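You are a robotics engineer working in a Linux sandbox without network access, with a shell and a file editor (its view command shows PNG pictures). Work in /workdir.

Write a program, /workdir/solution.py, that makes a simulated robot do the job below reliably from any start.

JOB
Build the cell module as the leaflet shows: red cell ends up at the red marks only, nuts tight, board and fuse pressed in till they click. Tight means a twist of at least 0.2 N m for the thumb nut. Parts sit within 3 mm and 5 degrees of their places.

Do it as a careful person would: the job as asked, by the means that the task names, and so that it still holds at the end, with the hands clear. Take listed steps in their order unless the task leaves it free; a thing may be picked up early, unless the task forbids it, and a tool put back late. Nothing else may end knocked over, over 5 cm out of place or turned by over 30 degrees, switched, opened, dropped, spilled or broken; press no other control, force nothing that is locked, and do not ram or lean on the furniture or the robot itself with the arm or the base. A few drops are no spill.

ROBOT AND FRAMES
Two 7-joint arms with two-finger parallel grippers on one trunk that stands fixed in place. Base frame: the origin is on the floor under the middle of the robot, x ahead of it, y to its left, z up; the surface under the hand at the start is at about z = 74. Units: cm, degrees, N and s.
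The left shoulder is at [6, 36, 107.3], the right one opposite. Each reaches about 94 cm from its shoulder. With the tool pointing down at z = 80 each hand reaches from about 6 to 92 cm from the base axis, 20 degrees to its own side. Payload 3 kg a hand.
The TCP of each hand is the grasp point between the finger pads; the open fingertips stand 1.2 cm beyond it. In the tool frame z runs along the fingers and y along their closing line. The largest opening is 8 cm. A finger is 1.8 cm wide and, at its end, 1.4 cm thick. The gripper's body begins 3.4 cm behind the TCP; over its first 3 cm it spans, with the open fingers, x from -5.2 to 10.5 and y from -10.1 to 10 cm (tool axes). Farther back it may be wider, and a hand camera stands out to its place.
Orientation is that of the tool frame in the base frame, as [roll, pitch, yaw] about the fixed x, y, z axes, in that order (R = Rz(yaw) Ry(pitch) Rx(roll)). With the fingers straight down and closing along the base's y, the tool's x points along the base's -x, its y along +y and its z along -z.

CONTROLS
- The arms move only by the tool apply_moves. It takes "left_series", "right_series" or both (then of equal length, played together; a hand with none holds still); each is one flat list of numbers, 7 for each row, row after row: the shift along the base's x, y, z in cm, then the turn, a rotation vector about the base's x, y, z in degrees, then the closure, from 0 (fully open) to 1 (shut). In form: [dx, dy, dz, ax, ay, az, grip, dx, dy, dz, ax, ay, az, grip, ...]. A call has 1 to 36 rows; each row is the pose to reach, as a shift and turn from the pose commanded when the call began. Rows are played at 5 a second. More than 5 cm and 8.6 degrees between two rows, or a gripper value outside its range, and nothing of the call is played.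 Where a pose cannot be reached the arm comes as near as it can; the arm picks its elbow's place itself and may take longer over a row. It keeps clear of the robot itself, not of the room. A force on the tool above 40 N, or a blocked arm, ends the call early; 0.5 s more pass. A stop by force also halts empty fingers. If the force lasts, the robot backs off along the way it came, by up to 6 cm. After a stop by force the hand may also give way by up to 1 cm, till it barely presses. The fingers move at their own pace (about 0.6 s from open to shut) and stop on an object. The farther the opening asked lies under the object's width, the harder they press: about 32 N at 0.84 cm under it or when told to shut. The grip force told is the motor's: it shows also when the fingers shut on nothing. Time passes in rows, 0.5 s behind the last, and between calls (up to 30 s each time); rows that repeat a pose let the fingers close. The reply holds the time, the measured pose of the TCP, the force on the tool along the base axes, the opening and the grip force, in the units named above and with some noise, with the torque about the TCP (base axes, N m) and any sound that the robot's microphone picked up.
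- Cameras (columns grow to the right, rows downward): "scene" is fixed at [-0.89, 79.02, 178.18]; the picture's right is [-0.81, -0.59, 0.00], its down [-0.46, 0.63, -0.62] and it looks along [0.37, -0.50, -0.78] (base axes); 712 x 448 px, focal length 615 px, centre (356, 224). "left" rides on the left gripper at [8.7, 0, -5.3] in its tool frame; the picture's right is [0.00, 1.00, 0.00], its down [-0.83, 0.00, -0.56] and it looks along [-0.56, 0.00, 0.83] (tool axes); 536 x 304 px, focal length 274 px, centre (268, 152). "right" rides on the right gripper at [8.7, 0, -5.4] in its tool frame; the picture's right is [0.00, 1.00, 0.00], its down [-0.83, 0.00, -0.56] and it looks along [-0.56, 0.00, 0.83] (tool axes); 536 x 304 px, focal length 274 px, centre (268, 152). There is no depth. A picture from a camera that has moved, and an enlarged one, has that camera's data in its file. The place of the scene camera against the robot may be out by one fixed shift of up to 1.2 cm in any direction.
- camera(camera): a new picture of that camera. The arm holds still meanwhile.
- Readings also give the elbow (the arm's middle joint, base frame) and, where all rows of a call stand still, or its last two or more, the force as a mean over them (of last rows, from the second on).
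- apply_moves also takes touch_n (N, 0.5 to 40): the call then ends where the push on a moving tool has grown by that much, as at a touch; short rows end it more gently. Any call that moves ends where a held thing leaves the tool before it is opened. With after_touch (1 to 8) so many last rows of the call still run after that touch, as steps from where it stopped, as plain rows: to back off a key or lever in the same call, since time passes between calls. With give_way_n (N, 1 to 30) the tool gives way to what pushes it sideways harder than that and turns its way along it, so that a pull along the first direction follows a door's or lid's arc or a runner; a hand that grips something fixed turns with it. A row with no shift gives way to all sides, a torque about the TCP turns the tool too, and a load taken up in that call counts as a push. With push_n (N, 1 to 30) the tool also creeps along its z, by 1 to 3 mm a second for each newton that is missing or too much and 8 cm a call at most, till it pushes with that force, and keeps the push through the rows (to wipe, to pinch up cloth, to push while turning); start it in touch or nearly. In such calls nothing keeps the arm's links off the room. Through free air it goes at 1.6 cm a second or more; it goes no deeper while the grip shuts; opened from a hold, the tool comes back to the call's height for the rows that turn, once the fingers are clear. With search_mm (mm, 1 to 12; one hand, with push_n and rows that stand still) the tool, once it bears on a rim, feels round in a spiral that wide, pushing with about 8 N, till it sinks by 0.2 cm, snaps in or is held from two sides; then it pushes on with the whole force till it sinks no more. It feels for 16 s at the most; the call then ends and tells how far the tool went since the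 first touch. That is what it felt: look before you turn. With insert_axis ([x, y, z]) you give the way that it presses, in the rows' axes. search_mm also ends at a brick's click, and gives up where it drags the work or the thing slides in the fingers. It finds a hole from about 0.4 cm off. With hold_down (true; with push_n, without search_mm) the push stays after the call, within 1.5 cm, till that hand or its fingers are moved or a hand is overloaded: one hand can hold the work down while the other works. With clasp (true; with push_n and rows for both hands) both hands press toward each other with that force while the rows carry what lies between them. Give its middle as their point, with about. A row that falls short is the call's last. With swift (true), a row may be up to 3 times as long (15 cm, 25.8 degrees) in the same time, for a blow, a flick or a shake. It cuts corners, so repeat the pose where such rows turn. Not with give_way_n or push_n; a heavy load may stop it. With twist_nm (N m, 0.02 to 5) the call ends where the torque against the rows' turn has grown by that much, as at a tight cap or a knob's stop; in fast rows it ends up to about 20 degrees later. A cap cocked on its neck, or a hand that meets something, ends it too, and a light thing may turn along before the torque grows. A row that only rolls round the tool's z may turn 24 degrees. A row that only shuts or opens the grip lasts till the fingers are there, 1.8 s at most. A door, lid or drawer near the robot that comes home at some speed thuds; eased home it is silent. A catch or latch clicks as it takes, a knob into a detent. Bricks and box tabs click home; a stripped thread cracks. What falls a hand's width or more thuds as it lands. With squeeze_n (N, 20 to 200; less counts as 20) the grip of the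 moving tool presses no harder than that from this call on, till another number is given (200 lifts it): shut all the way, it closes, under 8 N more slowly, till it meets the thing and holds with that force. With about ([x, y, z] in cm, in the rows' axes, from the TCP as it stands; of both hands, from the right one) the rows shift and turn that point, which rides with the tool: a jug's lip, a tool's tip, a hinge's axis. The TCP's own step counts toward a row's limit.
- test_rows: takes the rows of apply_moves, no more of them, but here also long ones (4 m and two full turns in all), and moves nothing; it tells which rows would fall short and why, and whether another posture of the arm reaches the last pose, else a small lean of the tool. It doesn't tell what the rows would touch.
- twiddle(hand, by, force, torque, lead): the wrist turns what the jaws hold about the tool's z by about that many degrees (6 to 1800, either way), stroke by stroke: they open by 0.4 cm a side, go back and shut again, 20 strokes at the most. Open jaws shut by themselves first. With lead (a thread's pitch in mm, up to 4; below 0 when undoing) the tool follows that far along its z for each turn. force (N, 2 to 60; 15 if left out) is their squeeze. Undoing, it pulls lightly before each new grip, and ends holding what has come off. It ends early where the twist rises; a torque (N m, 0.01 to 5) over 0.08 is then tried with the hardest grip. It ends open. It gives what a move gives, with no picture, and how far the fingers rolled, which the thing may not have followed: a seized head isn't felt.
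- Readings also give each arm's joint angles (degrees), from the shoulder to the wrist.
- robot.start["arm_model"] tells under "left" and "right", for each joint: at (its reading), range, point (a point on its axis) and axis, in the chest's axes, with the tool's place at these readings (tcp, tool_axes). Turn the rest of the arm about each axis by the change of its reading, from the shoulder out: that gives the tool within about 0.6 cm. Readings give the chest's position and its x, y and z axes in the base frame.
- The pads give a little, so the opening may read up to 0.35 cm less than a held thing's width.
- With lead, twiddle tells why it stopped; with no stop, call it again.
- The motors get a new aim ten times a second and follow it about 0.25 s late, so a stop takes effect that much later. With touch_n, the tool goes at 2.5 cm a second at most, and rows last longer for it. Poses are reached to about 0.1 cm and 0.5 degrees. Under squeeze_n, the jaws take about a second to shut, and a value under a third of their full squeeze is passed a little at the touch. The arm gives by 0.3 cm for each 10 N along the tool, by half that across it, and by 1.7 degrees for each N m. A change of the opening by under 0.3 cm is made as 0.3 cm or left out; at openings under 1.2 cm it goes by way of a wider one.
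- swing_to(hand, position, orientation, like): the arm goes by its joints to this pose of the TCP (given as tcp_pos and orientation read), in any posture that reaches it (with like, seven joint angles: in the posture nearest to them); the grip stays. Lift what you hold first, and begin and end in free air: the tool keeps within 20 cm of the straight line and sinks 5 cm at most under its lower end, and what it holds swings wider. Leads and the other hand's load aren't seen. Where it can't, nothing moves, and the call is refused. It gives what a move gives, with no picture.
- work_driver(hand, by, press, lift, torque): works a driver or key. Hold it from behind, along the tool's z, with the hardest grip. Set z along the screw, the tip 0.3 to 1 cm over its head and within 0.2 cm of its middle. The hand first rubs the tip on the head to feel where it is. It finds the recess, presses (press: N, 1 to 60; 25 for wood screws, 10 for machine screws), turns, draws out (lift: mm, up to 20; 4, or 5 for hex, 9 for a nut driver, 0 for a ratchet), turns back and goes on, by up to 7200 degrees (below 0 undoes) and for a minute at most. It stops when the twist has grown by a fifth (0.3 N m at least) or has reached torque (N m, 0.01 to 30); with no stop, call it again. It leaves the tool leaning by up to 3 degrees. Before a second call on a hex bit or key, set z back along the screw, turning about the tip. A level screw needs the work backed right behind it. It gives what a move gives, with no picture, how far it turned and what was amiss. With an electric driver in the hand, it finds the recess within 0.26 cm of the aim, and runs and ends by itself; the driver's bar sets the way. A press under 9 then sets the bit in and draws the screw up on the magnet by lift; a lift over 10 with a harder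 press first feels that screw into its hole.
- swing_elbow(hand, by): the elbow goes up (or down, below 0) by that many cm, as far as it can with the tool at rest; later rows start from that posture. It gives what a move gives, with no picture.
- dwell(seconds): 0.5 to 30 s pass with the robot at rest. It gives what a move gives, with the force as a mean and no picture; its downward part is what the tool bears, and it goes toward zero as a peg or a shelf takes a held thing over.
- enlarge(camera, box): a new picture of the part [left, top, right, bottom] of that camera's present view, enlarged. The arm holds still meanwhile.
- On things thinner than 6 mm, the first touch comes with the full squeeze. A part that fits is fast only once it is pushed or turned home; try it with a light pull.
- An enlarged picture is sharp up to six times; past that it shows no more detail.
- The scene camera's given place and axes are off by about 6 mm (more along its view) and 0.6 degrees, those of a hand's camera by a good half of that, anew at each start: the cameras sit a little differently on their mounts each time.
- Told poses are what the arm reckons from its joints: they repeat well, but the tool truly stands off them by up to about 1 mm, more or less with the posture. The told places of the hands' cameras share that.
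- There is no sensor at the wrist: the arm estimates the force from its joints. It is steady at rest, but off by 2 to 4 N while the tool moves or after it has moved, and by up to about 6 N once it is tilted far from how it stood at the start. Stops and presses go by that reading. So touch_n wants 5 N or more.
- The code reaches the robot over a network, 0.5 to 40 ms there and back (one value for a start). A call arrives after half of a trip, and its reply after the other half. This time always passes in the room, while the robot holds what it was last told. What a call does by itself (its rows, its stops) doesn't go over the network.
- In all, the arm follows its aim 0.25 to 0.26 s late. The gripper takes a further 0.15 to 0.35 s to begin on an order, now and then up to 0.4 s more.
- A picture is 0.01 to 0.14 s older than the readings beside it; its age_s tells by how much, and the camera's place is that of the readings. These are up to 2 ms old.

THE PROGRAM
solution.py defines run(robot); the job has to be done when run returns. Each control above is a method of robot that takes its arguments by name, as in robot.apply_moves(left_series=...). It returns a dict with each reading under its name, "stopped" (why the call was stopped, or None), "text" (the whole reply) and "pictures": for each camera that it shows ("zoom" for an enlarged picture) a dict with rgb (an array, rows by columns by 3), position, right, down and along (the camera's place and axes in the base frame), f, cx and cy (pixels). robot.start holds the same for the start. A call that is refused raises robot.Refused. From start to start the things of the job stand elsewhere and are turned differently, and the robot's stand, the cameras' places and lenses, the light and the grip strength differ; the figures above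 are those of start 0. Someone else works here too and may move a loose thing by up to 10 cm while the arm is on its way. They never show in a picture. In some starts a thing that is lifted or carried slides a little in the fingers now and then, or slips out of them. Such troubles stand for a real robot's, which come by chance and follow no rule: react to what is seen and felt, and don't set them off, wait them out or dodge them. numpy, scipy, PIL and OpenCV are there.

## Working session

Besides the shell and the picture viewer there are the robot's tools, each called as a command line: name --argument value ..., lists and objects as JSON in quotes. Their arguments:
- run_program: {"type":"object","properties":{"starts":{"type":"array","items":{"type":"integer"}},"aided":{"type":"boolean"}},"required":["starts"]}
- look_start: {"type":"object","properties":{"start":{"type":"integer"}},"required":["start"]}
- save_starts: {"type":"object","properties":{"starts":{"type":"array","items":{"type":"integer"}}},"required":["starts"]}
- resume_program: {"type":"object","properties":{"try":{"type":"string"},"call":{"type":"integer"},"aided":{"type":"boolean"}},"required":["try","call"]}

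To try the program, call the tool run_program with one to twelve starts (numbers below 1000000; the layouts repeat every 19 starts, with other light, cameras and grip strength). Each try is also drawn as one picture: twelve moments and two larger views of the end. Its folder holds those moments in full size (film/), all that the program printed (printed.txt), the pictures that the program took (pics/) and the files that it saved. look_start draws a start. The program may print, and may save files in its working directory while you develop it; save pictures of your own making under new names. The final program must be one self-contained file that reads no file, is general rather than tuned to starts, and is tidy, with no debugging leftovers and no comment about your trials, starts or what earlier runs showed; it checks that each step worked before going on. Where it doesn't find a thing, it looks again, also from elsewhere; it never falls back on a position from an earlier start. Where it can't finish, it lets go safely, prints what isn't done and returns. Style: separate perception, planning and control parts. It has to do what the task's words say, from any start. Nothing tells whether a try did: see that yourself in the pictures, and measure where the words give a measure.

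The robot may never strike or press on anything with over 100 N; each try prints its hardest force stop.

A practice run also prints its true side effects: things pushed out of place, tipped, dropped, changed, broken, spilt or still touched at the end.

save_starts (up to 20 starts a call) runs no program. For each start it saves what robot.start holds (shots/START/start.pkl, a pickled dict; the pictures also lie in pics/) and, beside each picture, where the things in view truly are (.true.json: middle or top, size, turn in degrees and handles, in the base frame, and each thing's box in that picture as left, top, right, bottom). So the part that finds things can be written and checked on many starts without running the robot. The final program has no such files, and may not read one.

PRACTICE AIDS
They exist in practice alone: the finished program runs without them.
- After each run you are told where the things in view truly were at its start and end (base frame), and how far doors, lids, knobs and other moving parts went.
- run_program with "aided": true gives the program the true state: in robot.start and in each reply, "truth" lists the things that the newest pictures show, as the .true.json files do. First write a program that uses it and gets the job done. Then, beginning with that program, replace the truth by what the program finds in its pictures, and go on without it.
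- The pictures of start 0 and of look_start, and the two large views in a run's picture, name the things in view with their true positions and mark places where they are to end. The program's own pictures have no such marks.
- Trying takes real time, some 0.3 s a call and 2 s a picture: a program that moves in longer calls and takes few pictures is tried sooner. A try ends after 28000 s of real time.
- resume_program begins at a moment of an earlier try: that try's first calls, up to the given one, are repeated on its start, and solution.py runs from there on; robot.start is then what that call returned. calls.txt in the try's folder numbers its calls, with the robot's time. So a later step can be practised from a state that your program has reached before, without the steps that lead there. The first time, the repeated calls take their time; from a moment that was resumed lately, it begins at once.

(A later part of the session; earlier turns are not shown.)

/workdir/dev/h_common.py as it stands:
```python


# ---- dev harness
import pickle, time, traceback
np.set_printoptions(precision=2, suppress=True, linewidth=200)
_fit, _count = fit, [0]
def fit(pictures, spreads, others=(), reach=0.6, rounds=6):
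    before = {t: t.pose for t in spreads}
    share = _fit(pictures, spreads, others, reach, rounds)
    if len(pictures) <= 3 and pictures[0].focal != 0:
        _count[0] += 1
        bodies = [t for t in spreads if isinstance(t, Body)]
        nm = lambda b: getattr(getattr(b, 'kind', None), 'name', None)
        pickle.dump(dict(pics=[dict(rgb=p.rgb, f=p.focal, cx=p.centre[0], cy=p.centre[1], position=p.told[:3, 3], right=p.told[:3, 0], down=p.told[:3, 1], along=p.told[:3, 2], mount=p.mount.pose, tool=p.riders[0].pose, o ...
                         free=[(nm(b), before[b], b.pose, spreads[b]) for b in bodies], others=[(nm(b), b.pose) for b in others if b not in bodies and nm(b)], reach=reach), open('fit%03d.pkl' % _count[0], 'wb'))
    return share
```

```bash
cd /workdir; wc -l src/*.py dev/*.py; cat dev/build.sh
```

```text
   96 src/00_head.py
  120 src/10_shapes.py
  151 src/12_parts.py
  242 src/20_vision.py
  203 src/30_survey.py
   81 src/40_scene.py
  294 src/50_plan.py
  115 src/60_arm.py
  169 src/70_job.py
   11 dev/h1.py
   16 dev/h_common.py
   25 dev/lib0.py
    6 dev/m2.py
   46 dev/m3.py
   33 dev/m_base.py
   29 dev/meas.py
   14 dev/mont.py
    7 dev/s1.py
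    7 dev/s2.py
   21 dev/t_col.py
   19 dev/t_plan.py
   12 dev/t_scenes.py
   27 dev/t_survey.py
  112 dev/tools.py
 1856 total
#!/bin/bash
# build.sh [harness]: solution.py = src/*.py (+ dev harness)
cd /workdir; cat src/*.py > solution.py
if [ -n "$1" ]; then cat dev/h_common.py dev/$1.py >> solution.py; fi
python3 -m py_compile solution.py && wc -l solution.py
```

```bash
cd /workdir; cat src/00_head.py src/10_shapes.py src/12_parts.py
```

```text
"""Builds the battery cell module that the leaflet shows.

The file has five parts: geometry, part models, perception, planning and control, and the job.
Lengths are in cm, angles in degrees and forces in N. A pose is a 4 x 4 matrix in the base frame.
"""
import functools
import itertools
from collections import namedtuple

import cv2
import numpy as np
from scipy.linalg import block_diag
from scipy.ndimage import maximum_filter
from scipy.spatial import cKDTree
from scipy.spatial.transform import Rotation

# ======================================================================================
# Geometry
# ======================================================================================

TABLE_Z = 74.0
UP = np.array([0.0, 0.0, 1.0])


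def shift(x=0.0, y=0.0, z=0.0):
    pose = np.eye(4)
    pose[:3, 3] = x, y, z
    return pose


def turn(x=0.0, y=0.0, z=0.0):
    """The pose of a rotation vector."""
    pose = np.eye(4)
    pose[:3, :3] = Rotation.from_rotvec([x, y, z], degrees=True).as_matrix()
    return pose


def flat_pose(x, y, yaw, z=TABLE_Z):
    return shift(x, y, z) @ turn(z=yaw)


def inverse(pose):
    result = np.eye(4)
    result[:3, :3] = pose[:3, :3].T
    result[:3, 3] = -pose[:3, :3].T @ pose[:3, 3]
    return result


def apply(pose, points):
    return np.asarray(points, float) @ pose[:3, :3].T + pose[:3, 3]


def rotation_between(start, end):
    """The rotation vector, in base axes, that takes one pose's axes to another's."""
    return Rotation.from_matrix(end[:3, :3] @ start[:3, :3].T).as_rotvec(degrees=True)


def aligning(start, end):
    """The least turn that takes one direction to another."""
    axis = np.cross(unit(start), unit(end))
    return turn(*unit(axis) * np.degrees(np.arctan2(length(axis), unit(start) @ unit(end))))


def heading(vector):
    return float(np.degrees(np.arctan2(vector[1], vector[0])))


def yaw_of(pose):
    return heading(pose[:3, 0])


def tilt_of(pose):
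    return float(np.degrees(np.arccos(np.clip(pose[2, 2], -1, 1))))


def wrap(angle):
    return (angle + 180.0) % 360.0 - 180.0


def length(vector):
    return float(np.linalg.norm(vector))


def unit(vectors):
    return np.asarray(vectors) / np.maximum(np.linalg.norm(vectors, axis=-1, keepdims=True), 1e-9)


def raised(pose, height):
    return shift(z=height) @ pose


def tool_pose(point, yaw=0.0, lean=0.0):
    """A pose of the TCP. At yaw 0 the hand camera is on the robot's side of the fingers;
    a positive lean lifts the camera, so that it looks down more steeply."""
    return shift(*point) @ turn(z=yaw) @ turn(y=lean) @ turn(y=180)


# ======================================================================================
# Part models
# ======================================================================================

# Colour in even light, and how far its log brightness and its hue may stray.
PAINTS = {
    "table": ((102, 135, 162), 0.55, 0.11), "plate": ((95, 95, 100), 0.45, 0.11),
    "black": ((52, 53, 55), 0.45, 0.12), "wall": ((50, 51, 54), 0.45, 0.14), "hole": ((35, 36, 38), 0.50, 0.20),
    "red": ((172, 52, 52), 0.50, 0.32), "green": ((66, 130, 88), 0.50, 0.19), "pcb": ((35, 80, 52), 0.50, 0.20),
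    "silver": ((175, 173, 171), 0.55, 0.14), "steel": ((125, 130, 136), 0.70, 0.14), "fins": ((89, 90, 93), 0.45, 0.11),
    "yellow": ((198, 150, 40), 0.50, 0.32), "brass": ((168, 124, 36), 0.60, 0.32),
    "orange": ((205, 105, 56), 0.40, 0.20), "copper": ((200, 118, 72), 0.50, 0.22), "blue": ((56, 94, 160), 0.40, 0.15),
    "white": ((192, 189, 185), 0.30, 0.10), "tray": ((130, 128, 126), 0.40, 0.10), "rim": ((140, 139, 137), 0.50, 0.10),
    "paper": ((205, 200, 194), 0.45, 0.12), "unknown": ((100, 100, 100), 9.0, 9.0),
}
PAINT_INDEX = {name: index for index, name in enumerate(PAINTS)}
PAINT_RGB = np.array([paint[0] for paint in PAINTS.values()], float)
PAINT_SPREAD = np.array([(brightness, hue, hue) for _, brightness, hue in PAINTS.values()], np.float32)
VAGUE = np.isin(list(PAINTS), ["wall", "steel", "rim", "unknown"])  # no edge is fitted beside these
FILM = 0.004

Prism = namedtuple("Prism", "outline low high paint pose sharp", defaults=[True])


def box(x0, x1, y0, y1, low, high, paint, corner=0.0, pose=None):
    """A block; its upright edges may be rounded."""
    corners = [(x1, y1), (x0, y1), (x0, y0), (x1, y0)]
    outline = corners
    if corner:
        outline = []
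        for quarter, (x, y) in enumerate(corners):
            angles = np.radians(90 * quarter + np.linspace(0, 90, 4))
            middle = np.array([x, y]) - corner * np.sign([np.cos(angles[1]), np.sin(angles[1])])
            outline += list(middle + corner * np.column_stack([np.cos(angles), np.sin(angles)]))
    return Prism(np.array(outline, float), low, high, paint, np.eye(4) if pose is None else pose)


def disc(x, y, radius, low, high, paint):
    sides = 24 if radius > 0.8 else 16
    angles = np.arange(sides) * 2 * np.pi / sides
    radius = radius * 3 / (1 + 2 * np.cos(np.pi / sides))
    return Prism(np.column_stack([x + radius * np.cos(angles), y + radius * np.sin(angles)]), low, high, paint, np.eye(4))


def blunt(*prisms):
    """Prisms that hide what lies behind them, but whose own edges are too faint to fit to."""
    return [prism._replace(sharp=False) for prism in prisms]


def strung(start, end, spacing):
    count = max(1, round(length(end - start) / spacing))
    return start + (end - start) * (np.arange(count)[:, None] + 0.5) / count


class Shape:
    """A rigid union of convex prisms, with points sampled along its edges."""

    def __init__(self, prisms, spacing=0.25):
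        self.prisms = prisms
        self.paint = np.array([PAINT_INDEX[prism.paint] for prism in prisms])
        self.solid = np.array([prism.high - prism.low > 0.05 for prism in prisms])
        most = max(len(prism.outline) for prism in prisms) + 2
        self.normals = np.zeros((len(prisms), most, 3))
        self.offsets = np.full((len(prisms), most), 1e6)
        corners, edges, wire = [], [], []
        for index, prism in enumerate(prisms):
            count = len(prism.outline)
            low, high = (apply(prism.pose, np.column_stack([prism.outline, np.full(count, z)]))
                         for z in (prism.low, prism.high))
            up = prism.pose[:3, 2]
            sides = unit(np.cross(np.roll(low, -1, 0) - low, up))
            self.normals[index, :count + 2] = np.vstack([sides, up, -up])
            self.offsets[index, :count + 2] = np.append((sides * low).sum(1), [up @ high[0], -up @ low[0]])
            corners.append(np.vstack([low, high]))
            own = [(high[i - 1], high[i], up, sides[i - 1], False) for i in range(count)]
            if self.solid[index]:
                own += [(low[i - 1], low[i], -up, sides[i - 1], False) for i in range(count)]
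                own += [(low[i], high[i], sides[i - 1], sides[i], True) for i in range(count)]
                wire += [corners[-1]] + [strung(start, end, 0.7) for start, end, *_ in own]
            if prism.sharp and not VAGUE[self.paint[index]]:
                edges += own
        self.wire = np.vstack(wire)
        self.low, self.high = self.wire.min(0), self.wire.max(0)
        self.bounds = np.array(list(itertools.product(*zip(self.low, self.high))))
        self.radius = np.linalg.norm(self.wire, axis=1).max()
        self.centres = np.array([(c.min(0) + c.max(0)) / 2 for c in corners])
        self.radii = np.array([np.linalg.norm(c - m, axis=1).max() for c, m in zip(corners, self.centres)])
        self.edges = edges
        samples = [(point, unit(end - start), *faces) for start, end, *faces in edges
                   for point in strung(start, end, spacing)]
        if samples:
            self.points, self.tangents, self.face_a, self.face_b, self.upright = map(np.array, zip(*samples))

    def cast(self, origin, rays):
        """For unit rays from one origin: distance to the first hit, its paint and its normal."""
        depth, paint, normal = np.full(len(rays), np.inf), np.zeros(len(rays), int), np.zeros((len(rays), 3))
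        towards = self.centres - origin
        along = rays @ towards.T
        ray, prism = np.nonzero((towards ** 2).sum(1) - along ** 2 < self.radii ** 2)
        if not len(ray):
            return depth, paint, normal
        slope = np.einsum("pkj,pj->pk", self.normals[prism], rays[ray])
        reach = (self.offsets - self.normals @ origin)[prism] / np.where(np.abs(slope) < 1e-9, 1e-9, slope)
        entries = np.where(slope <= -1e-9, reach, -np.inf)
        enter, leave = entries.max(1), np.where(slope > -1e-9, reach, np.inf).min(1)
        hits = np.nonzero((enter < leave) & (enter > 0))[0]
        hits = hits[np.argsort(-enter[hits])]
        depth[ray[hits]] = enter[hits]
        paint[ray[hits]] = self.paint[prism[hits]]
        normal[ray[hits]] = self.normals[prism[hits], entries[hits].argmax(1)]
        return depth, paint, normal

    def clearance(self, points, most):
        """A lower bound of the nearest point's distance from the shape, up to most; negative inside it."""
        points = points[((points > self.low - most) & (points < self.high + most)).all(1)]
        near = np.linalg.norm(points[:, None] - self.centres, axis=2) < self.radii + most
        point, prism = np.nonzero(near & self.solid)
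        heights = np.einsum("pkj,pj->pk", self.normals[prism], points[point]) - self.offsets[prism]
        return heights.max(1).min(initial=most)


PITCH, ROW_Y, POCKET_FLOOR, POCKET_RIM = 2.48, 1.955, 0.6, 2.0
STUD_X, SHOULDER_Z, STUD_TOP = 10.22, 8.6, 10.8
CELL_LENGTH, CELL_RADIUS = 7.0, 1.05
STRIP_HEIGHT, STRIP_SKIRT, STRIP_WIDTH = 1.4, 0.4, 2.7
BAR_HEIGHT, BAR_WIDTH, BOARD_X, PAD_TOP, HOLDER_X, HOLDER_TOP = 0.8, 4.8, -2.0, 1.08, 5.62, 2.05
NUT_HEIGHT, NUT_RADIUS = 1.2, 1.3
FUSE_WIDTH, FUSE_HEIGHT, FUSE_THICKNESS, BLADE_LENGTH = 2.9, 2.0, 0.9, 1.2
TRAY_FLOOR, STAND_TOP = 0.4, 1.56

Pocket = namedtuple("Pocket", "x y red_up")
POCKETS = [Pocket((place - 3) * PITCH, y, place % 2 == 0)
           for y, count in ((-ROW_Y, 7), (ROW_Y, 6)) for place in range(count)]


def base_prisms():
    """x runs toward the end with the yellow key, and the key is on the short row's side."""
    prisms = [box(-11.61, 11.61, -4.64, 4.64, 0.0, POCKET_FLOOR, "plate", corner=1.0),
              box(6.44, 8.48, 0.935, 2.975, POCKET_FLOOR, 2.0, "yellow", corner=0.12)]
    inner, outer = 1.14, 1.36
    for x, y, red_up in POCKETS:
        prisms += [disc(x, y, 0.62, 0.66, 0.67, "plate"),
                   disc(x, np.sign(y) * 3.95, 0.49, POCKET_FLOOR, POCKET_FLOOR + FILM, "red" if red_up else "black"),
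                   box(x + inner, x + outer, y - inner, y + inner, POCKET_FLOOR, POCKET_RIM, "wall")]
        prisms += blunt(disc(x, y, 1.03, 0.64, 0.65, "red" if red_up else "wall"))
    for y, last in ((-ROW_Y, 3 * PITCH), (ROW_Y, 2 * PITCH)):
        first = -3 * PITCH
        prisms += [box(first - outer, last + outer, y - outer, y - inner, POCKET_FLOOR, POCKET_RIM, "wall"),
                   box(first - outer, last + outer, y + inner, y + outer, POCKET_FLOOR, POCKET_RIM, "wall"),
                   box(first - outer, first - inner, y - inner, y + inner, POCKET_FLOOR, POCKET_RIM, "wall")]
    for x in (-STUD_X, STUD_X):
        prisms += [disc(x, 0, 0.53, POCKET_FLOOR, SHOULDER_Z, "steel"), disc(x, 0, 0.32, SHOULDER_Z, STUD_TOP, "steel")]
    return prisms


def cell_prisms():
    """The origin is the cell's middle, and z points to its red end."""
    return [disc(0, 0, CELL_RADIUS, -3.46, 2.29, "green"), disc(0, 0, CELL_RADIUS, 2.29, 3.43, "red"),
            disc(0, 0, 0.85, -3.5, -3.44, "silver"), *blunt(disc(0, 0, 0.5, 3.43, 3.5, "silver"))]


def strip_prisms(half, first_link, paint):
    prisms = [box(-half, half, -STRIP_WIDTH / 2, STRIP_WIDTH / 2, STRIP_SKIRT, STRIP_HEIGHT - 0.04, paint, corner=0.1),
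              *blunt(box(0.05 - half, half - 0.05, -1.3, 1.3, 0.0, STRIP_SKIRT, paint))]
    for x in first_link + 2 * PITCH * np.arange(3):
        prisms.append(box(x - 1.76, x + 1.76, -0.52, 0.52, STRIP_HEIGHT - 0.04, STRIP_HEIGHT, "silver", corner=0.51))
    return prisms


def long_strip_prisms():
    """x points away from the end with the copper square."""
    square = box(-8.3, -6.6, -0.85, 0.85, STRIP_HEIGHT - 0.04, STRIP_HEIGHT, "copper")
    return strip_prisms(8.8, -1.5 * PITCH, "orange") + blunt(square)


def bar_prisms():
    """x points to the end with the fuse holder."""
    top = BAR_HEIGHT
    prisms = [box(-11.3, 11.3, -BAR_WIDTH / 2, BAR_WIDTH / 2, 0.0, top, "white", corner=0.78),
              box(-5.9, -4.95, -1.4, 1.4, top, PAD_TOP, "black"), box(0.92, 1.9, -1.4, 1.4, top, PAD_TOP, "black"),
              box(-4.95, -3.83, -1.17, 1.17, top, top + FILM, "yellow"),
              box(HOLDER_X - 0.67, HOLDER_X + 0.67, -1.78, 1.78, top, HOLDER_TOP, "black", corner=0.15),
              box(HOLDER_X - 0.157, HOLDER_X + 0.157, -1.34, 1.34, HOLDER_TOP, HOLDER_TOP + FILM, "hole")]
    prisms += [disc(x, 0, 0.35, top, top + FILM, "hole") for x in (-STUD_X, STUD_X)]
    for along, across in itertools.product((-1, 1), repeat=2):
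        for (x0, x1), (y0, y1) in (((4.26, 4.56), (0.8, 2.05)), ((3.2, 4.26), (1.75, 2.05))):
            prisms += blunt(box(*sorted(BOARD_X + along * np.array([x0, x1])), *sorted([across * y0, across * y1]),
                                top, 1.68, "white"))
    return prisms


def board_prisms():
    """x points away from the yellow connector."""
    return [box(-4.2, 4.2, -1.65, 1.65, 0.0, 0.16, "pcb"), box(-3.98, -2.86, -1.49, 1.49, 0.16, 1.08, "yellow", corner=0.08),
            box(-2.57, 4.1, -1.57, 1.57, 0.16, 1.3, "fins")]


def fuse_prisms():
    """The origin is where the blades leave the body; they point along -z."""
    return [box(-1.43, 1.43, -0.44, 0.44, 0.03, FUSE_HEIGHT - 0.03, "red", corner=0.1),
            box(0.46, 1.24, -0.04, 0.04, -BLADE_LENGTH, 0.03, "silver"),
            box(-1.24, -0.46, -0.04, 0.04, -BLADE_LENGTH, 0.03, "silver")]


def stand_prisms():
    """The slot for the fuse runs along x."""
    return [box(-2.49, 2.49, -1.97, 1.97, 0.0, 0.35, "black"),
            box(-1.97, 1.97, 0.21, 0.88, 0.35, STAND_TOP, "black"), box(-1.97, 1.97, -0.88, -0.21, 0.35, STAND_TOP, "black")]


def nut_prisms():
    return [disc(0, 0, NUT_RADIUS - 0.02, 0.0, NUT_HEIGHT, "brass"), disc(0, 0, 0.33, NUT_HEIGHT, NUT_HEIGHT + FILM, "hole")]


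def tray_prisms():
    prisms = [box(-9.74, 9.74, -8.23, 8.23, 0.0, TRAY_FLOOR, "tray", corner=0.6)]
    for x, y in itertools.product(np.arange(-7.5, 8, 5), np.arange(-6, 7, 4)):
        prisms += [box(x + a, x + b, y + c, y + d, TRAY_FLOOR, 1.5, "rim") for a, b, c, d in
                   ((-1.45, 1.45, -1.45, -1.15), (-1.45, 1.45, 1.15, 1.45), (-1.45, -1.15, -1.15, 1.15), (1.15, 1.45, -1.15, 1.15))]
    return prisms


def leaflet_prisms():
    """The origin is the middle of its foot. It leans back toward x, and the space under it counts as filled."""
    return [box(0.0, 0.3, -21.1, 21.1, 0.15, 31.5, "paper", pose=turn(y=29.5)),
            Prism(np.array([(0.3, 0.0), (16.0, 0.0), (16.0, 27.4)]), -21.0, 21.0, "unknown", turn(x=90))]


class Kind:
    """A sort of thing: its shape, how many there are, and the turns in which it can rest.

    symmetry is the smallest turn about its own z that leaves it the same; 0 stands for any turn.
    """

    def __init__(self, name, prisms, count=1, symmetry=360, rests=(np.eye(4),), spacing=0.2):
        self.name, self.count, self.symmetry = name, count, symmetry
        self.shape = Shape(prisms, spacing)
        self.rests = [raised(rest, -apply(rest, self.shape.wire)[:, 2].min()) for rest in rests]


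LEAFLET = Kind("leaflet", leaflet_prisms(), spacing=0.5)
BASE = Kind("base", base_prisms(), spacing=0.25)
TRAY = Kind("tray", tray_prisms(), symmetry=180, spacing=0.4)
BAR = Kind("clamp bar", bar_prisms())
LONG_STRIP = Kind("long strip", long_strip_prisms())
SHORT_STRIP = Kind("short strip", strip_prisms(7.55, -2 * PITCH, "blue"), symmetry=180)
CELL = Kind("cell", cell_prisms(), count=len(POCKETS), symmetry=0, rests=[np.eye(4), turn(x=180), turn(y=90)])
BOARD = Kind("board", board_prisms(), spacing=0.15)
STAND = Kind("fuse stand", stand_prisms(), symmetry=180, spacing=0.12)
FUSE = Kind("fuse", fuse_prisms(), symmetry=180, rests=[turn(x=90)], spacing=0.1)
NUT = Kind("nut", nut_prisms(), count=2, symmetry=0, spacing=0.12)


def finger_prisms(opening, margin=0.0):
    """The two fingers in the tool frame: each a pad, and a root that flares outward behind it."""
    tip, thick, half = 1.2 + margin, 1.4 + margin, 0.9 + margin
    pad = np.array([(0.0, tip), (0.0, -0.5), (thick, -0.5), (thick, tip)])
    root = np.array([(0.0, -0.5), (0.0, -3.4), (thick + 1.2, -3.4), (thick + 1.2, -2.2), (thick, -0.5)])
    return [Prism(outline, -half, half, "unknown", turn(z=side) @ shift(x=opening / 2 - margin / 2) @ turn(x=90))
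            for side in (90, -90) for outline in (pad, root)]


def hand_prisms(opening, margin):
    """The fingers, and with a margin the palm, its box, the camera on its stalk and the wrist."""
    blocks = [(-2.2, 2.2, 10.1, -8.0, -3.4, 1.2), (-3.2, 3.2, 9.6, -10.5, -6.4, 2.5), (-5.2, -2.2, 1.8, -10.0, -4.55, 0.0),
              (2.2, 7.5, 1.2, -8.5, -5.8, 0.0), (-6.0, 6.0, 6.0, -28.0, -10.5, 5.0)]
    camera = np.array([(9.55, -4.7), (7.5, -6.0), (7.5, -7.8), (10.5, -7.8), (10.5, -6.2)]) + margin * np.array([0.5, 1.0])
    return finger_prisms(opening) + [Prism(camera, -2.2 - margin, 2.2 + margin, "unknown", turn(x=90))] + [
        box(x0 - margin, x1 + margin, -half - margin, half + margin, low - margin, high + margin, "unknown", corner)
        for x0, x1, half, low, high, corner in blocks]
```

```bash
cd /workdir; cat src/20_vision.py src/30_survey.py
```

```text
# ======================================================================================
# Perception: pictures and model fitting
# ======================================================================================

def colour_space(rgb):
    """Log colours as (damped brightness, red-green, yellow-blue): shadows change little in it."""
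    mix = np.array([[0.35, 0.35, 0.35], [0.707, -0.707, 0.0], [0.408, 0.408, -0.816]], np.float32)
    return np.log(np.asarray(rgb, np.float32) + 14.0) @ mix.T


def shaded(paint, upward):
    """The colour of paints, given by index, on faces whose normals point that far upward."""
    return colour_space(PAINT_RGB[paint] * (0.55 + 0.45 * np.clip(upward, 0, 1))[..., None])


def nudged(pose, step):
    """The pose moved by a shift (cm) and a turn (degrees) in its own axes."""
    return pose @ shift(*step[:3]) @ turn(*step[3:])


def offset_from(origin, pose):
    relative = inverse(origin) @ pose
    return np.append(relative[:3, 3], rotation_between(np.eye(4), relative))


class Body:
    """A shape at a pose."""

    def __init__(self, shape, pose):
        self.shape, self.pose = shape, pose

    @property
    def position(self):
        return self.pose[:3, 3]


def separation(first, second, most=1.0):
    """The gap between two bodies, up to most; negative where they overlap."""
    if length(first.position - second.position) > first.shape.radius + second.shape.radius + most:
        return most
    return min(one.shape.clearance(apply(inverse(one.pose) @ other.pose, other.shape.wire), most)
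               for one, other in ((first, second), (second, first)))


def doubt(pose, spreads):
    """Spreads along and about the base axes as a covariance of steps in the pose's own axes."""
    axes = np.kron(np.eye(2), pose[:3, :3])
    return axes.T @ np.diag(np.square(spreads)) @ axes


class Lost(Exception):
    """Something is not where it was last seen."""


class Mount:
    """How a hand camera truly sits, as a pose relative to its told place."""

    def __init__(self):
        self.pose = np.eye(4)


class Picture:
    """A hand camera's picture, with the bodies that ride on the hand at that moment."""

    def __init__(self, data, mount, riders=()):
        self.rgb, self.mount, self.riders = np.asarray(data["rgb"]), mount, list(riders)
        self.focal, self.centre = float(data["f"]), np.array([data["cx"], data["cy"]], float)
        self.size = np.array(self.rgb.shape[1::-1])
        self.told = shift(*data["position"])
        axes = np.column_stack([data["right"], data["down"], data["along"]])
        self.told[:3, :3] = Rotation.from_matrix(axes).as_matrix()
        self.wobble = Mount()
        self.colours = colour_space(self.rgb)
        self._blurred = {}

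    @property
    def pose(self):
        return self.told @ self.mount.pose @ self.wobble.pose

    def project(self, points):
        local = apply(inverse(self.pose), points)
        return self.centre + self.focal * local[..., :2] / np.maximum(local[..., 2:], 1e-3)

    def rays(self, pixels):
        flat = (np.asarray(pixels, float) - self.centre) / self.focal
        return unit(np.concatenate([flat, np.ones_like(flat[..., :1])], -1)) @ self.pose[:3, :3].T

    def on_level(self, pixels, z):
        """Where the pixels' rays meet the level plane at height z."""
        origin, rays = self.pose[:3, 3], self.rays(pixels)
        return origin + rays * (z - origin[2]) / np.minimum(rays[..., 2:], -1e-3)

    def shows(self, pixels, margin=0.0):
        return ((pixels > margin) & (pixels < self.size - margin)).all(-1)

    def sample(self, pixels, blur):
        blur = round(blur * 2) / 2
        if blur not in self._blurred:
            self._blurred[blur] = cv2.GaussianBlur(self.colours, (0, 0), blur)
        grid = (pixels - 0.5).astype(np.float32)
        return cv2.remap(self._blurred[blur], grid[..., 0], grid[..., 1], cv2.INTER_LINEAR,
                         borderMode=cv2.BORDER_REPLICATE)

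    def trace(self, pixels, bodies):
        """What the model shows at the pixels: depth, paint and the upward part of the normal."""
        origin, rays = self.pose[:3, 3], self.rays(pixels)
        depth = (TABLE_Z - origin[2]) / np.minimum(rays[:, 2], -1e-3)
        paint, upward = np.full(len(rays), PAINT_INDEX["table"]), np.ones(len(rays))
        for body in [*bodies, *self.riders]:
            back = inverse(body.pose)
            its_depth, its_paint, normal = body.shape.cast(apply(back, origin), rays @ back[:3, :3].T)
            nearer = its_depth < depth
            depth[nearer], paint[nearer] = its_depth[nearer], its_paint[nearer]
            upward[nearer] = normal[nearer] @ body.pose[2, :3]
        return depth, paint, upward


class Edges:
    """The edge points of a body that a picture should show, with the colour step across each."""

    MOST = 700

    def __init__(self, picture, body, others):
        self.picture, self.body = picture, body
        shape = body.shape
        eye = apply(inverse(body.pose), picture.pose[:3, 3])
        sight = eye - shape.points
        front_a, front_b = (sight * shape.face_a).sum(1) > 0, (sight * shape.face_b).sum(1) > 0
        chosen = np.nonzero(np.where(shape.upright, front_a != front_b, front_a | front_b))[0]
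        chosen = chosen[picture.shows(picture.project(apply(body.pose, shape.points[chosen])), 4)]
        self.index = chosen[::len(chosen) // (2 * self.MOST) + 1]
        pixels, normals = self.locate()
        bodies = [body] + [other for other in others if other is not body]
        depth, paint, upward = picture.trace(np.vstack([pixels - 1.2 * normals, pixels + 1.2 * normals]), bodies)
        before, after = np.split(shaded(paint, upward), 2)
        own_depth = np.linalg.norm(sight[self.index], axis=1)
        slack = 0.1 + 5 * own_depth / picture.focal + 0.6 * shape.upright[self.index]
        nearest = np.minimum(*np.split(depth, 2))
        touches = np.minimum(*np.split(np.abs(depth - np.tile(own_depth, 2)), 2)) < slack
        known = ~np.logical_or(*np.split(VAGUE[paint], 2))
        step = after - before
        usable = known & touches & (nearest > own_depth - slack) & (np.linalg.norm(step, axis=1) > 0.25)
        same_paint = np.equal(*np.split(paint, 2))
        self.index, self.step = self.index[usable], step[usable]
        self.trust = np.where(same_paint, 0.3, 1.0)[usable]

    def locate(self):
        shape, pose = self.body.shape, self.body.pose
        points = shape.points[self.index]
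        pixels = self.picture.project(apply(pose, points))
        along = unit(self.picture.project(apply(pose, points + 0.01 * shape.tangents[self.index])) - pixels)
        return pixels, along[:, ::-1] * [1, -1]

    def match(self, reach):
        """Looks across each edge point, up to reach pixels either way, for its colour step."""
        pixels, self.normals = self.locate()
        self.found, self.targets = np.zeros(len(pixels), bool), pixels
        if not len(pixels):
            return
        stride = max(0.5, reach / 16)
        offsets = np.arange(-np.ceil(reach / stride) - 2, np.ceil(reach / stride) + 3) * stride
        blur = max(1.0, stride)
        profile = self.picture.sample(pixels[:, None] + offsets[:, None] * self.normals[:, None], blur)
        slope = (profile[:, 2:] - profile[:, :-2]) * (2.5 * blur / (2 * stride))
        response = np.einsum("nkc,nc->nk", slope, unit(self.step))
        response *= np.clip(response / (np.linalg.norm(slope, axis=2) + 1e-6), 0, 1)
        left, middle, right = response[:, :-2], response[:, 1:-1], response[:, 2:]
        offsets = offsets[2:-2]
        enough = np.minimum(0.12 * np.linalg.norm(self.step, axis=1, keepdims=True), 0.1) + 0.02
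        peaks = (middle >= left) & (middle > right) & (middle > enough)
        best = np.where(peaks, np.sqrt(np.abs(middle)) * np.exp(-0.5 * (offsets / reach) ** 2), 0).argmax(1)
        pick = np.arange(len(best)), best
        bend = np.minimum(left[pick] - 2 * middle[pick] + right[pick], -1e-9)
        distance = offsets[best] + stride * np.clip(0.5 * (left[pick] - right[pick]) / bend, -1, 1)
        self.found, self.targets = peaks[pick], pixels + distance[:, None] * self.normals

    def errors(self):
        """The pixel errors of the matched points, and their slopes by a step of the body and of the camera."""
        points = self.body.shape.points[self.index]
        relative = inverse(self.picture.pose) @ self.body.pose
        seen = apply(relative, points)
        flat = seen[:, :2] / seen[:, 2:]
        error = ((self.targets - self.picture.centre - self.picture.focal * flat) * self.normals).sum(1)
        pull = np.column_stack([self.normals, -(self.normals * flat).sum(1)]) * self.picture.focal / seen[:, 2:]
        own_pull = pull @ relative[:3, :3]
        by_body = np.hstack([own_pull, np.radians(np.cross(points, own_pull))])
        return error, by_body, -np.hstack([pull, np.radians(np.cross(seen, pull))])

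    def support(self, pixels=1.5):
        """Weight of the edge points that the picture confirms, and of all that it should show."""
        self.match(2 * pixels)
        good = self.found & (np.abs(self.errors()[0]) < pixels)
        return self.trust[good].sum(), self.trust.sum()


def fit(pictures, spreads, others=(), reach=0.6, rounds=6):
    """Moves bodies and camera mounts until the models' edges lie on those in the pictures.

    spreads maps each thing that may move to the doubt about its present pose (three shifts, three
    turns, in its own axes); reach is how far off it may be at first. Returns the share of the
    expected edges that the pictures confirm.
    """
    things = list(spreads)
    bodies = [thing for thing in things if isinstance(thing, Body)]
    priors = [thing.pose for thing in things]
    stiffness = block_diag(*(np.linalg.inv(spread if np.ndim(spread) == 2 else np.diag(np.square(spread)))
                             for spread in spreads.values()))
    for number in range(rounds):
        if number % 2 == 0:
            sets = [Edges(picture, body, [*bodies, *others]) for picture in pictures for body in bodies]
        scales = []
        for edges in sets:
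            widest = max(3.0, reach * edges.picture.focal / length(edges.body.position - edges.picture.pose[:3, 3]))
            scales.append(widest * (3.0 / widest) ** min(1.0, number / max(1, rounds - 2)))
            edges.match(scales[-1])
        for softness in (0.6, 0.35, 0.2):
            matrix = stiffness.copy()
            vector = -stiffness @ np.concatenate([offset_from(p, t.pose) for p, t in zip(priors, things)])
            for edges, scale in zip(sets, scales):
                error, by_body, by_camera = edges.errors()
                slopes = np.zeros((len(error), 6 * len(things)))
                for thing in (edges.body, edges.picture.mount, edges.picture.wobble):
                    if thing in spreads:
                        slopes[:, 6 * things.index(thing):][:, :6] = by_body if thing is edges.body else by_camera
                weight = edges.found * edges.trust / (1 + (error / (softness * scale)) ** 2) ** 2 / (0.5 * scale) ** 2
                matrix += slopes.T @ (slopes * weight[:, None])
                vector += slopes.T @ (weight * error)
            for thing, step in zip(things, np.linalg.solve(matrix, vector).reshape(-1, 6)):
                thing.pose = nudged(thing.pose, step)
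    return agreement(pictures, bodies, others)


def agreement(pictures, bodies, others=(), tolerance=0.06):
    """The share of the bodies' expected edges that the pictures show within the tolerance."""
    confirmed, expected = 0.0, 0.0
    for picture, body in itertools.product(pictures, bodies):
        pixels = max(1.2, tolerance * picture.focal / length(body.position - picture.pose[:3, 3]))
        good, total = Edges(picture, body, [*bodies, *others]).support(pixels)
        confirmed, expected = confirmed + good, expected + total
    return confirmed / max(expected, 15.0)



# ======================================================================================
# Perception: finding the things on the table
# ======================================================================================

GRID = 3.0  # map cells in a cm
MAP_LOW, MAP_HIGH = np.array([12.0, -80.0]), np.array([105.0, 70.0])
LEAST_GAIN = 0.15
Layer = namedtuple("Layer", "paint upward height weights")


class Thing(Body):
    def __init__(self, kind, pose):
        super().__init__(kind.shape, pose)
        self.kind = kind


def likeness(colours, paint, upward=1.0):
    """From 1 for the own colour of a paint, given by index, down to 0 for one that it cannot show."""
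    alike = np.exp(-0.5 * np.square((colours - shaded(paint, upward)) / PAINT_SPREAD[paint]).sum(-1))
    return np.where(paint == PAINT_INDEX["unknown"], np.float32(0.4), alike)


def balanced(picture):
    """The picture's colours with the light's strength and cast taken out, going by the table."""
    colours = picture.colours[::4, ::4].reshape(-1, 3)
    nominal = colour_space(PAINTS["table"][0])
    table = nominal
    for width in (0.2, 0.12, 0.1):
        alike = np.linalg.norm(colours[:, 1:] - table[1:], axis=1) < width
        if alike.mean() < 0.03:
            return picture.colours
        table = np.median(colours[alike], axis=0)
    return picture.colours - table + nominal


class Canvas:
    """A picture, with how well the things drawn into it so far explain each of its pixels."""

    def __init__(self, picture, stride=1):
        self.picture, self.stride, self.eye = picture, stride, picture.pose[:3, 3]
        self.colours = balanced(picture)[::stride, ::stride]
        self.pixels = np.dstack(np.meshgrid(*(np.arange(0, count, stride) + 0.5 for count in picture.size)))
        self.rays = picture.rays(self.pixels)
        self.depth = (TABLE_Z - self.eye[2]) / np.minimum(self.rays[..., 2], -1e-3)
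        self.explained = likeness(self.colours, PAINT_INDEX["table"])
        self.open = np.ones(self.depth.shape, np.float32)
        for rider in picture.riders:
            self.draw(rider, screen=True)

    def render(self, body):
        """The pixels where the body would show, with its depth and its likeness there."""
        corners = self.picture.project(apply(body.pose, body.shape.bounds))
        low, high = (np.clip(end / self.stride, 0, self.depth.shape[::-1]).astype(int)
                     for end in (corners.min(0), corners.max(0) + self.stride))
        rows, columns = (grid.ravel() for grid in np.mgrid[low[1]:high[1], low[0]:high[0]])
        back = inverse(body.pose)
        depth, paint, normal = body.shape.cast(apply(back, self.eye), self.rays[rows, columns] @ back[:3, :3].T)
        front = depth < self.depth[rows, columns]
        where = rows[front], columns[front]
        return where, depth[front], likeness(self.colours[where], paint[front], normal[front] @ body.pose[2, :3])

    def draw(self, body, screen=False):
        """Adds a body. Nothing is searched for where a screen shows."""
        where, depth, alike = self.render(body)
        self.depth[where], self.explained[where] = depth, alike
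        if screen:
            self.open[where], self.explained[where] = 0.0, np.maximum(alike, 0.3)


def gain(canvases, body):
    """How much better its pixels are explained with the body than without, on average."""
    total, count = 0.0, 0
    for canvas in canvases:
        where, _, alike = canvas.render(body)
        total, count = total + (alike - canvas.explained[where]).sum(), count + len(alike)
    return total / max(count, 100)


class Finder:
    """Searches a top view, made of several pictures, for things that those drawn so far leave unexplained."""

    def __init__(self, pictures):
        self.pictures, self.canvases, self.drawn = pictures, [Canvas(picture) for picture in pictures], []
        self.low, self.high = MAP_LOW, MAP_HIGH

    def top_view(self, images, height):
        """The mean of one image for each picture, laid flat at a height over the table; rows run along y."""
        xs, ys = np.meshgrid(*(np.arange(low, high, 1 / GRID) for low, high in zip(self.low, self.high)))
        points = np.dstack([xs, ys, np.full_like(xs, TABLE_Z + height)])
        total, weight = 0.0, 0.0
        for canvas, image in zip(self.canvases, images):
            where = (canvas.picture.project(points) - 0.5).astype(np.float32)
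            total = total + cv2.remap(image * canvas.open, where, None, cv2.INTER_LINEAR)
            weight = weight + cv2.remap(canvas.open, where, None, cv2.INTER_LINEAR)
        return total / np.maximum(weight, 1.0)

    def find_table(self):
        """Narrows the search to the table top, and gives its near right and far left corners."""
        seen = (self.top_view([canvas.explained for canvas in self.canvases], 0.0) > 0.3).astype(np.uint8)
        seen = cv2.morphologyEx(seen, cv2.MORPH_OPEN, np.ones((5, 5), np.uint8))
        count, _, stats, _ = cv2.connectedComponentsWithStats(seen)
        pieces = stats[1:count][stats[1:count, cv2.CC_STAT_AREA] > 150 * GRID ** 2]
        if not len(pieces):
            raise Lost("the table")
        self.low, self.high = (self.low + corner / GRID for corner in
                               (pieces[:, :2].min(0), (pieces[:, :2] + pieces[:, 2:4]).max(0)))
        for canvas in self.canvases:
            spots = canvas.picture.on_level(canvas.pixels, TABLE_Z)[..., :2]
            canvas.explained[((spots < self.low) | (spots > self.high)).any(-1)] = 0.3
        return self.low, self.high

    def add(self, body, screen=False):
        self.drawn.append(body)
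        for canvas in self.canvases:
            canvas.draw(body, screen)

    def candidates(self, kind, rest, most):
        """The poses at which the kind's top view, resting in that way, fits best."""
        layers = top_layers(kind, rest)
        views = [self.top_view([likeness(canvas.colours, layer.paint, layer.upward) - canvas.explained
                                for canvas in self.canvases], layer.height) for layer in layers]
        size = len(layers[0].weights)
        span = 360 if tilt_of(rest) % 180 > 1 else kind.symmetry
        yaws = np.arange(0, max(span, 1), min(15.0, np.degrees(0.8 / kind.shape.radius)))
        if kind is LEAFLET:
            yaws = np.arange(-12.0, 13.0, 2.0)
        scores = []
        for yaw in yaws:
            spin = cv2.getRotationMatrix2D((size // 2, size // 2), -yaw, 1.0)
            kernels = [cv2.warpAffine(np.float32(layer.weights), spin, (size, size)) for layer in layers]
            scores.append(sum(cv2.filter2D(view, -1, kernel, borderType=cv2.BORDER_CONSTANT)
                              for view, kernel in zip(views, kernels)))
        scores = np.array(scores)
        peaks = np.argwhere((scores == maximum_filter(scores, 5, mode="wrap")) & (scores > 0.08))
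        peaks = peaks[np.argsort(-scores[tuple(peaks.T)])][:most]
        return [flat_pose(*(self.low + np.array([column, row]) / GRID), yaws[turned]) @ rest for turned, row, column in peaks]

    def find(self, kind, count, floor=lambda pose: 0.0, guesses=()):
        """Up to count things of a kind. floor gives the height of what lies under a pose."""
        poses = [raised(pose, floor(pose)) for rest in kind.rests for pose in self.candidates(kind, rest, 2 * count + 3)]
        gains = {thing: gain(self.canvases, thing) for thing in (Thing(kind, pose) for pose in [*poses, *guesses])}
        found, fitted = [], set()
        while gains and len(found) < count:
            thing = max(gains, key=lambda one: gains[one] + 0.1 * (one not in fitted))
            if gains[thing] < (LEAST_GAIN if thing in fitted else LEAST_GAIN / 2):
                del gains[thing]
            elif thing not in fitted:
                fitted.add(thing)
                reach, rounds = (1.5, 8) if kind is LEAFLET else (0.6, 4)
                thing.agreement = fit(self.pictures, {thing: resting_doubt(thing, reach)}, self.drawn, reach, rounds)
                gains[thing] = gain(self.canvases, thing) * (thing.agreement > 0.25 and self.has_room(thing))
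            else:
                found.append(thing)
                self.add(thing, screen=kind is LEAFLET)
                thing.gain = gains.pop(thing)
                for other in gains:
                    if length(other.position - thing.position) < 12 and len(found) < count and gains[other]:
                        gains[other] = gain(self.canvases, other) * (separation(other, thing) > -0.5)
        return found

    def has_room(self, thing):
        return all(separation(thing, other) > -1.0 for other in self.drawn)


def is_lying(thing):
    return 45 < tilt_of(thing.pose) < 135


def resting_doubt(thing, reach):
    """The doubt about a thing at rest; one that has fallen over may be propped on something."""
    height, tilt = (0.25, 5.0) if is_lying(thing) else (0.06, 0.3)
    return doubt(thing.pose, [reach, reach, height, tilt, tilt, 6.0])


def top_layers(kind, rest):
    """The kind as seen from above, in layers of one paint and height each.

    A last layer rings it and counts against it, so that a part is not found inside a larger patch of its colour.
    """
    reach = int(np.linalg.norm(apply(rest, kind.shape.wire)[:, :2], axis=1).max() * GRID) + 4
    xs, ys = np.mgrid[-reach:reach + 1, -reach:reach + 1][::-1] / GRID
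    back, eye = inverse(rest), 1000 * UP
    rays = unit(np.column_stack([xs.ravel(), ys.ravel(), np.zeros(xs.size)]) - eye)
    depth, paints, _ = kind.shape.cast(apply(back, eye), rays @ back[:3, :3].T)
    covered = np.isfinite(depth).reshape(xs.shape)
    heights = np.where(covered, (eye[2] + np.nan_to_num(depth, posinf=0) * rays[:, 2]).reshape(xs.shape), np.inf)
    paints, layers = paints.reshape(xs.shape), []
    ceiling = 7.5 if kind is LEAFLET else 13.5
    for paint, level in itertools.product(np.unique(paints[covered]), np.arange(0, ceiling, 1.5)):
        mask = (paints == paint) & (heights >= level) & (heights < level + 1.5)
        if mask.sum() > 0.01 * covered.sum():
            layers.append(Layer(paint, 1.0, heights[mask].mean(), mask))
    if kind is CELL and heights.min() > 3:
        core = np.hypot(xs, ys) < 0.8
        layers += [Layer(PAINT_INDEX["green"], 0.0, height, core) for height in (2.2, 3.5, 4.8)]
    area = sum(layer.weights.sum() for layer in layers)
    ring = cv2.dilate(np.uint8(heights < ceiling), np.ones((7, 7), np.uint8)).astype(bool) & ~covered
    against = max(layers, key=lambda layer: layer.weights.sum())._replace(weights=-0.3 * ring / ring.sum())
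    if kind is LEAFLET:
        against = against._replace(height=0.0, weights=3 * against.weights)
    return [layer._replace(weights=layer.weights / area) for layer in layers] + [against]
```

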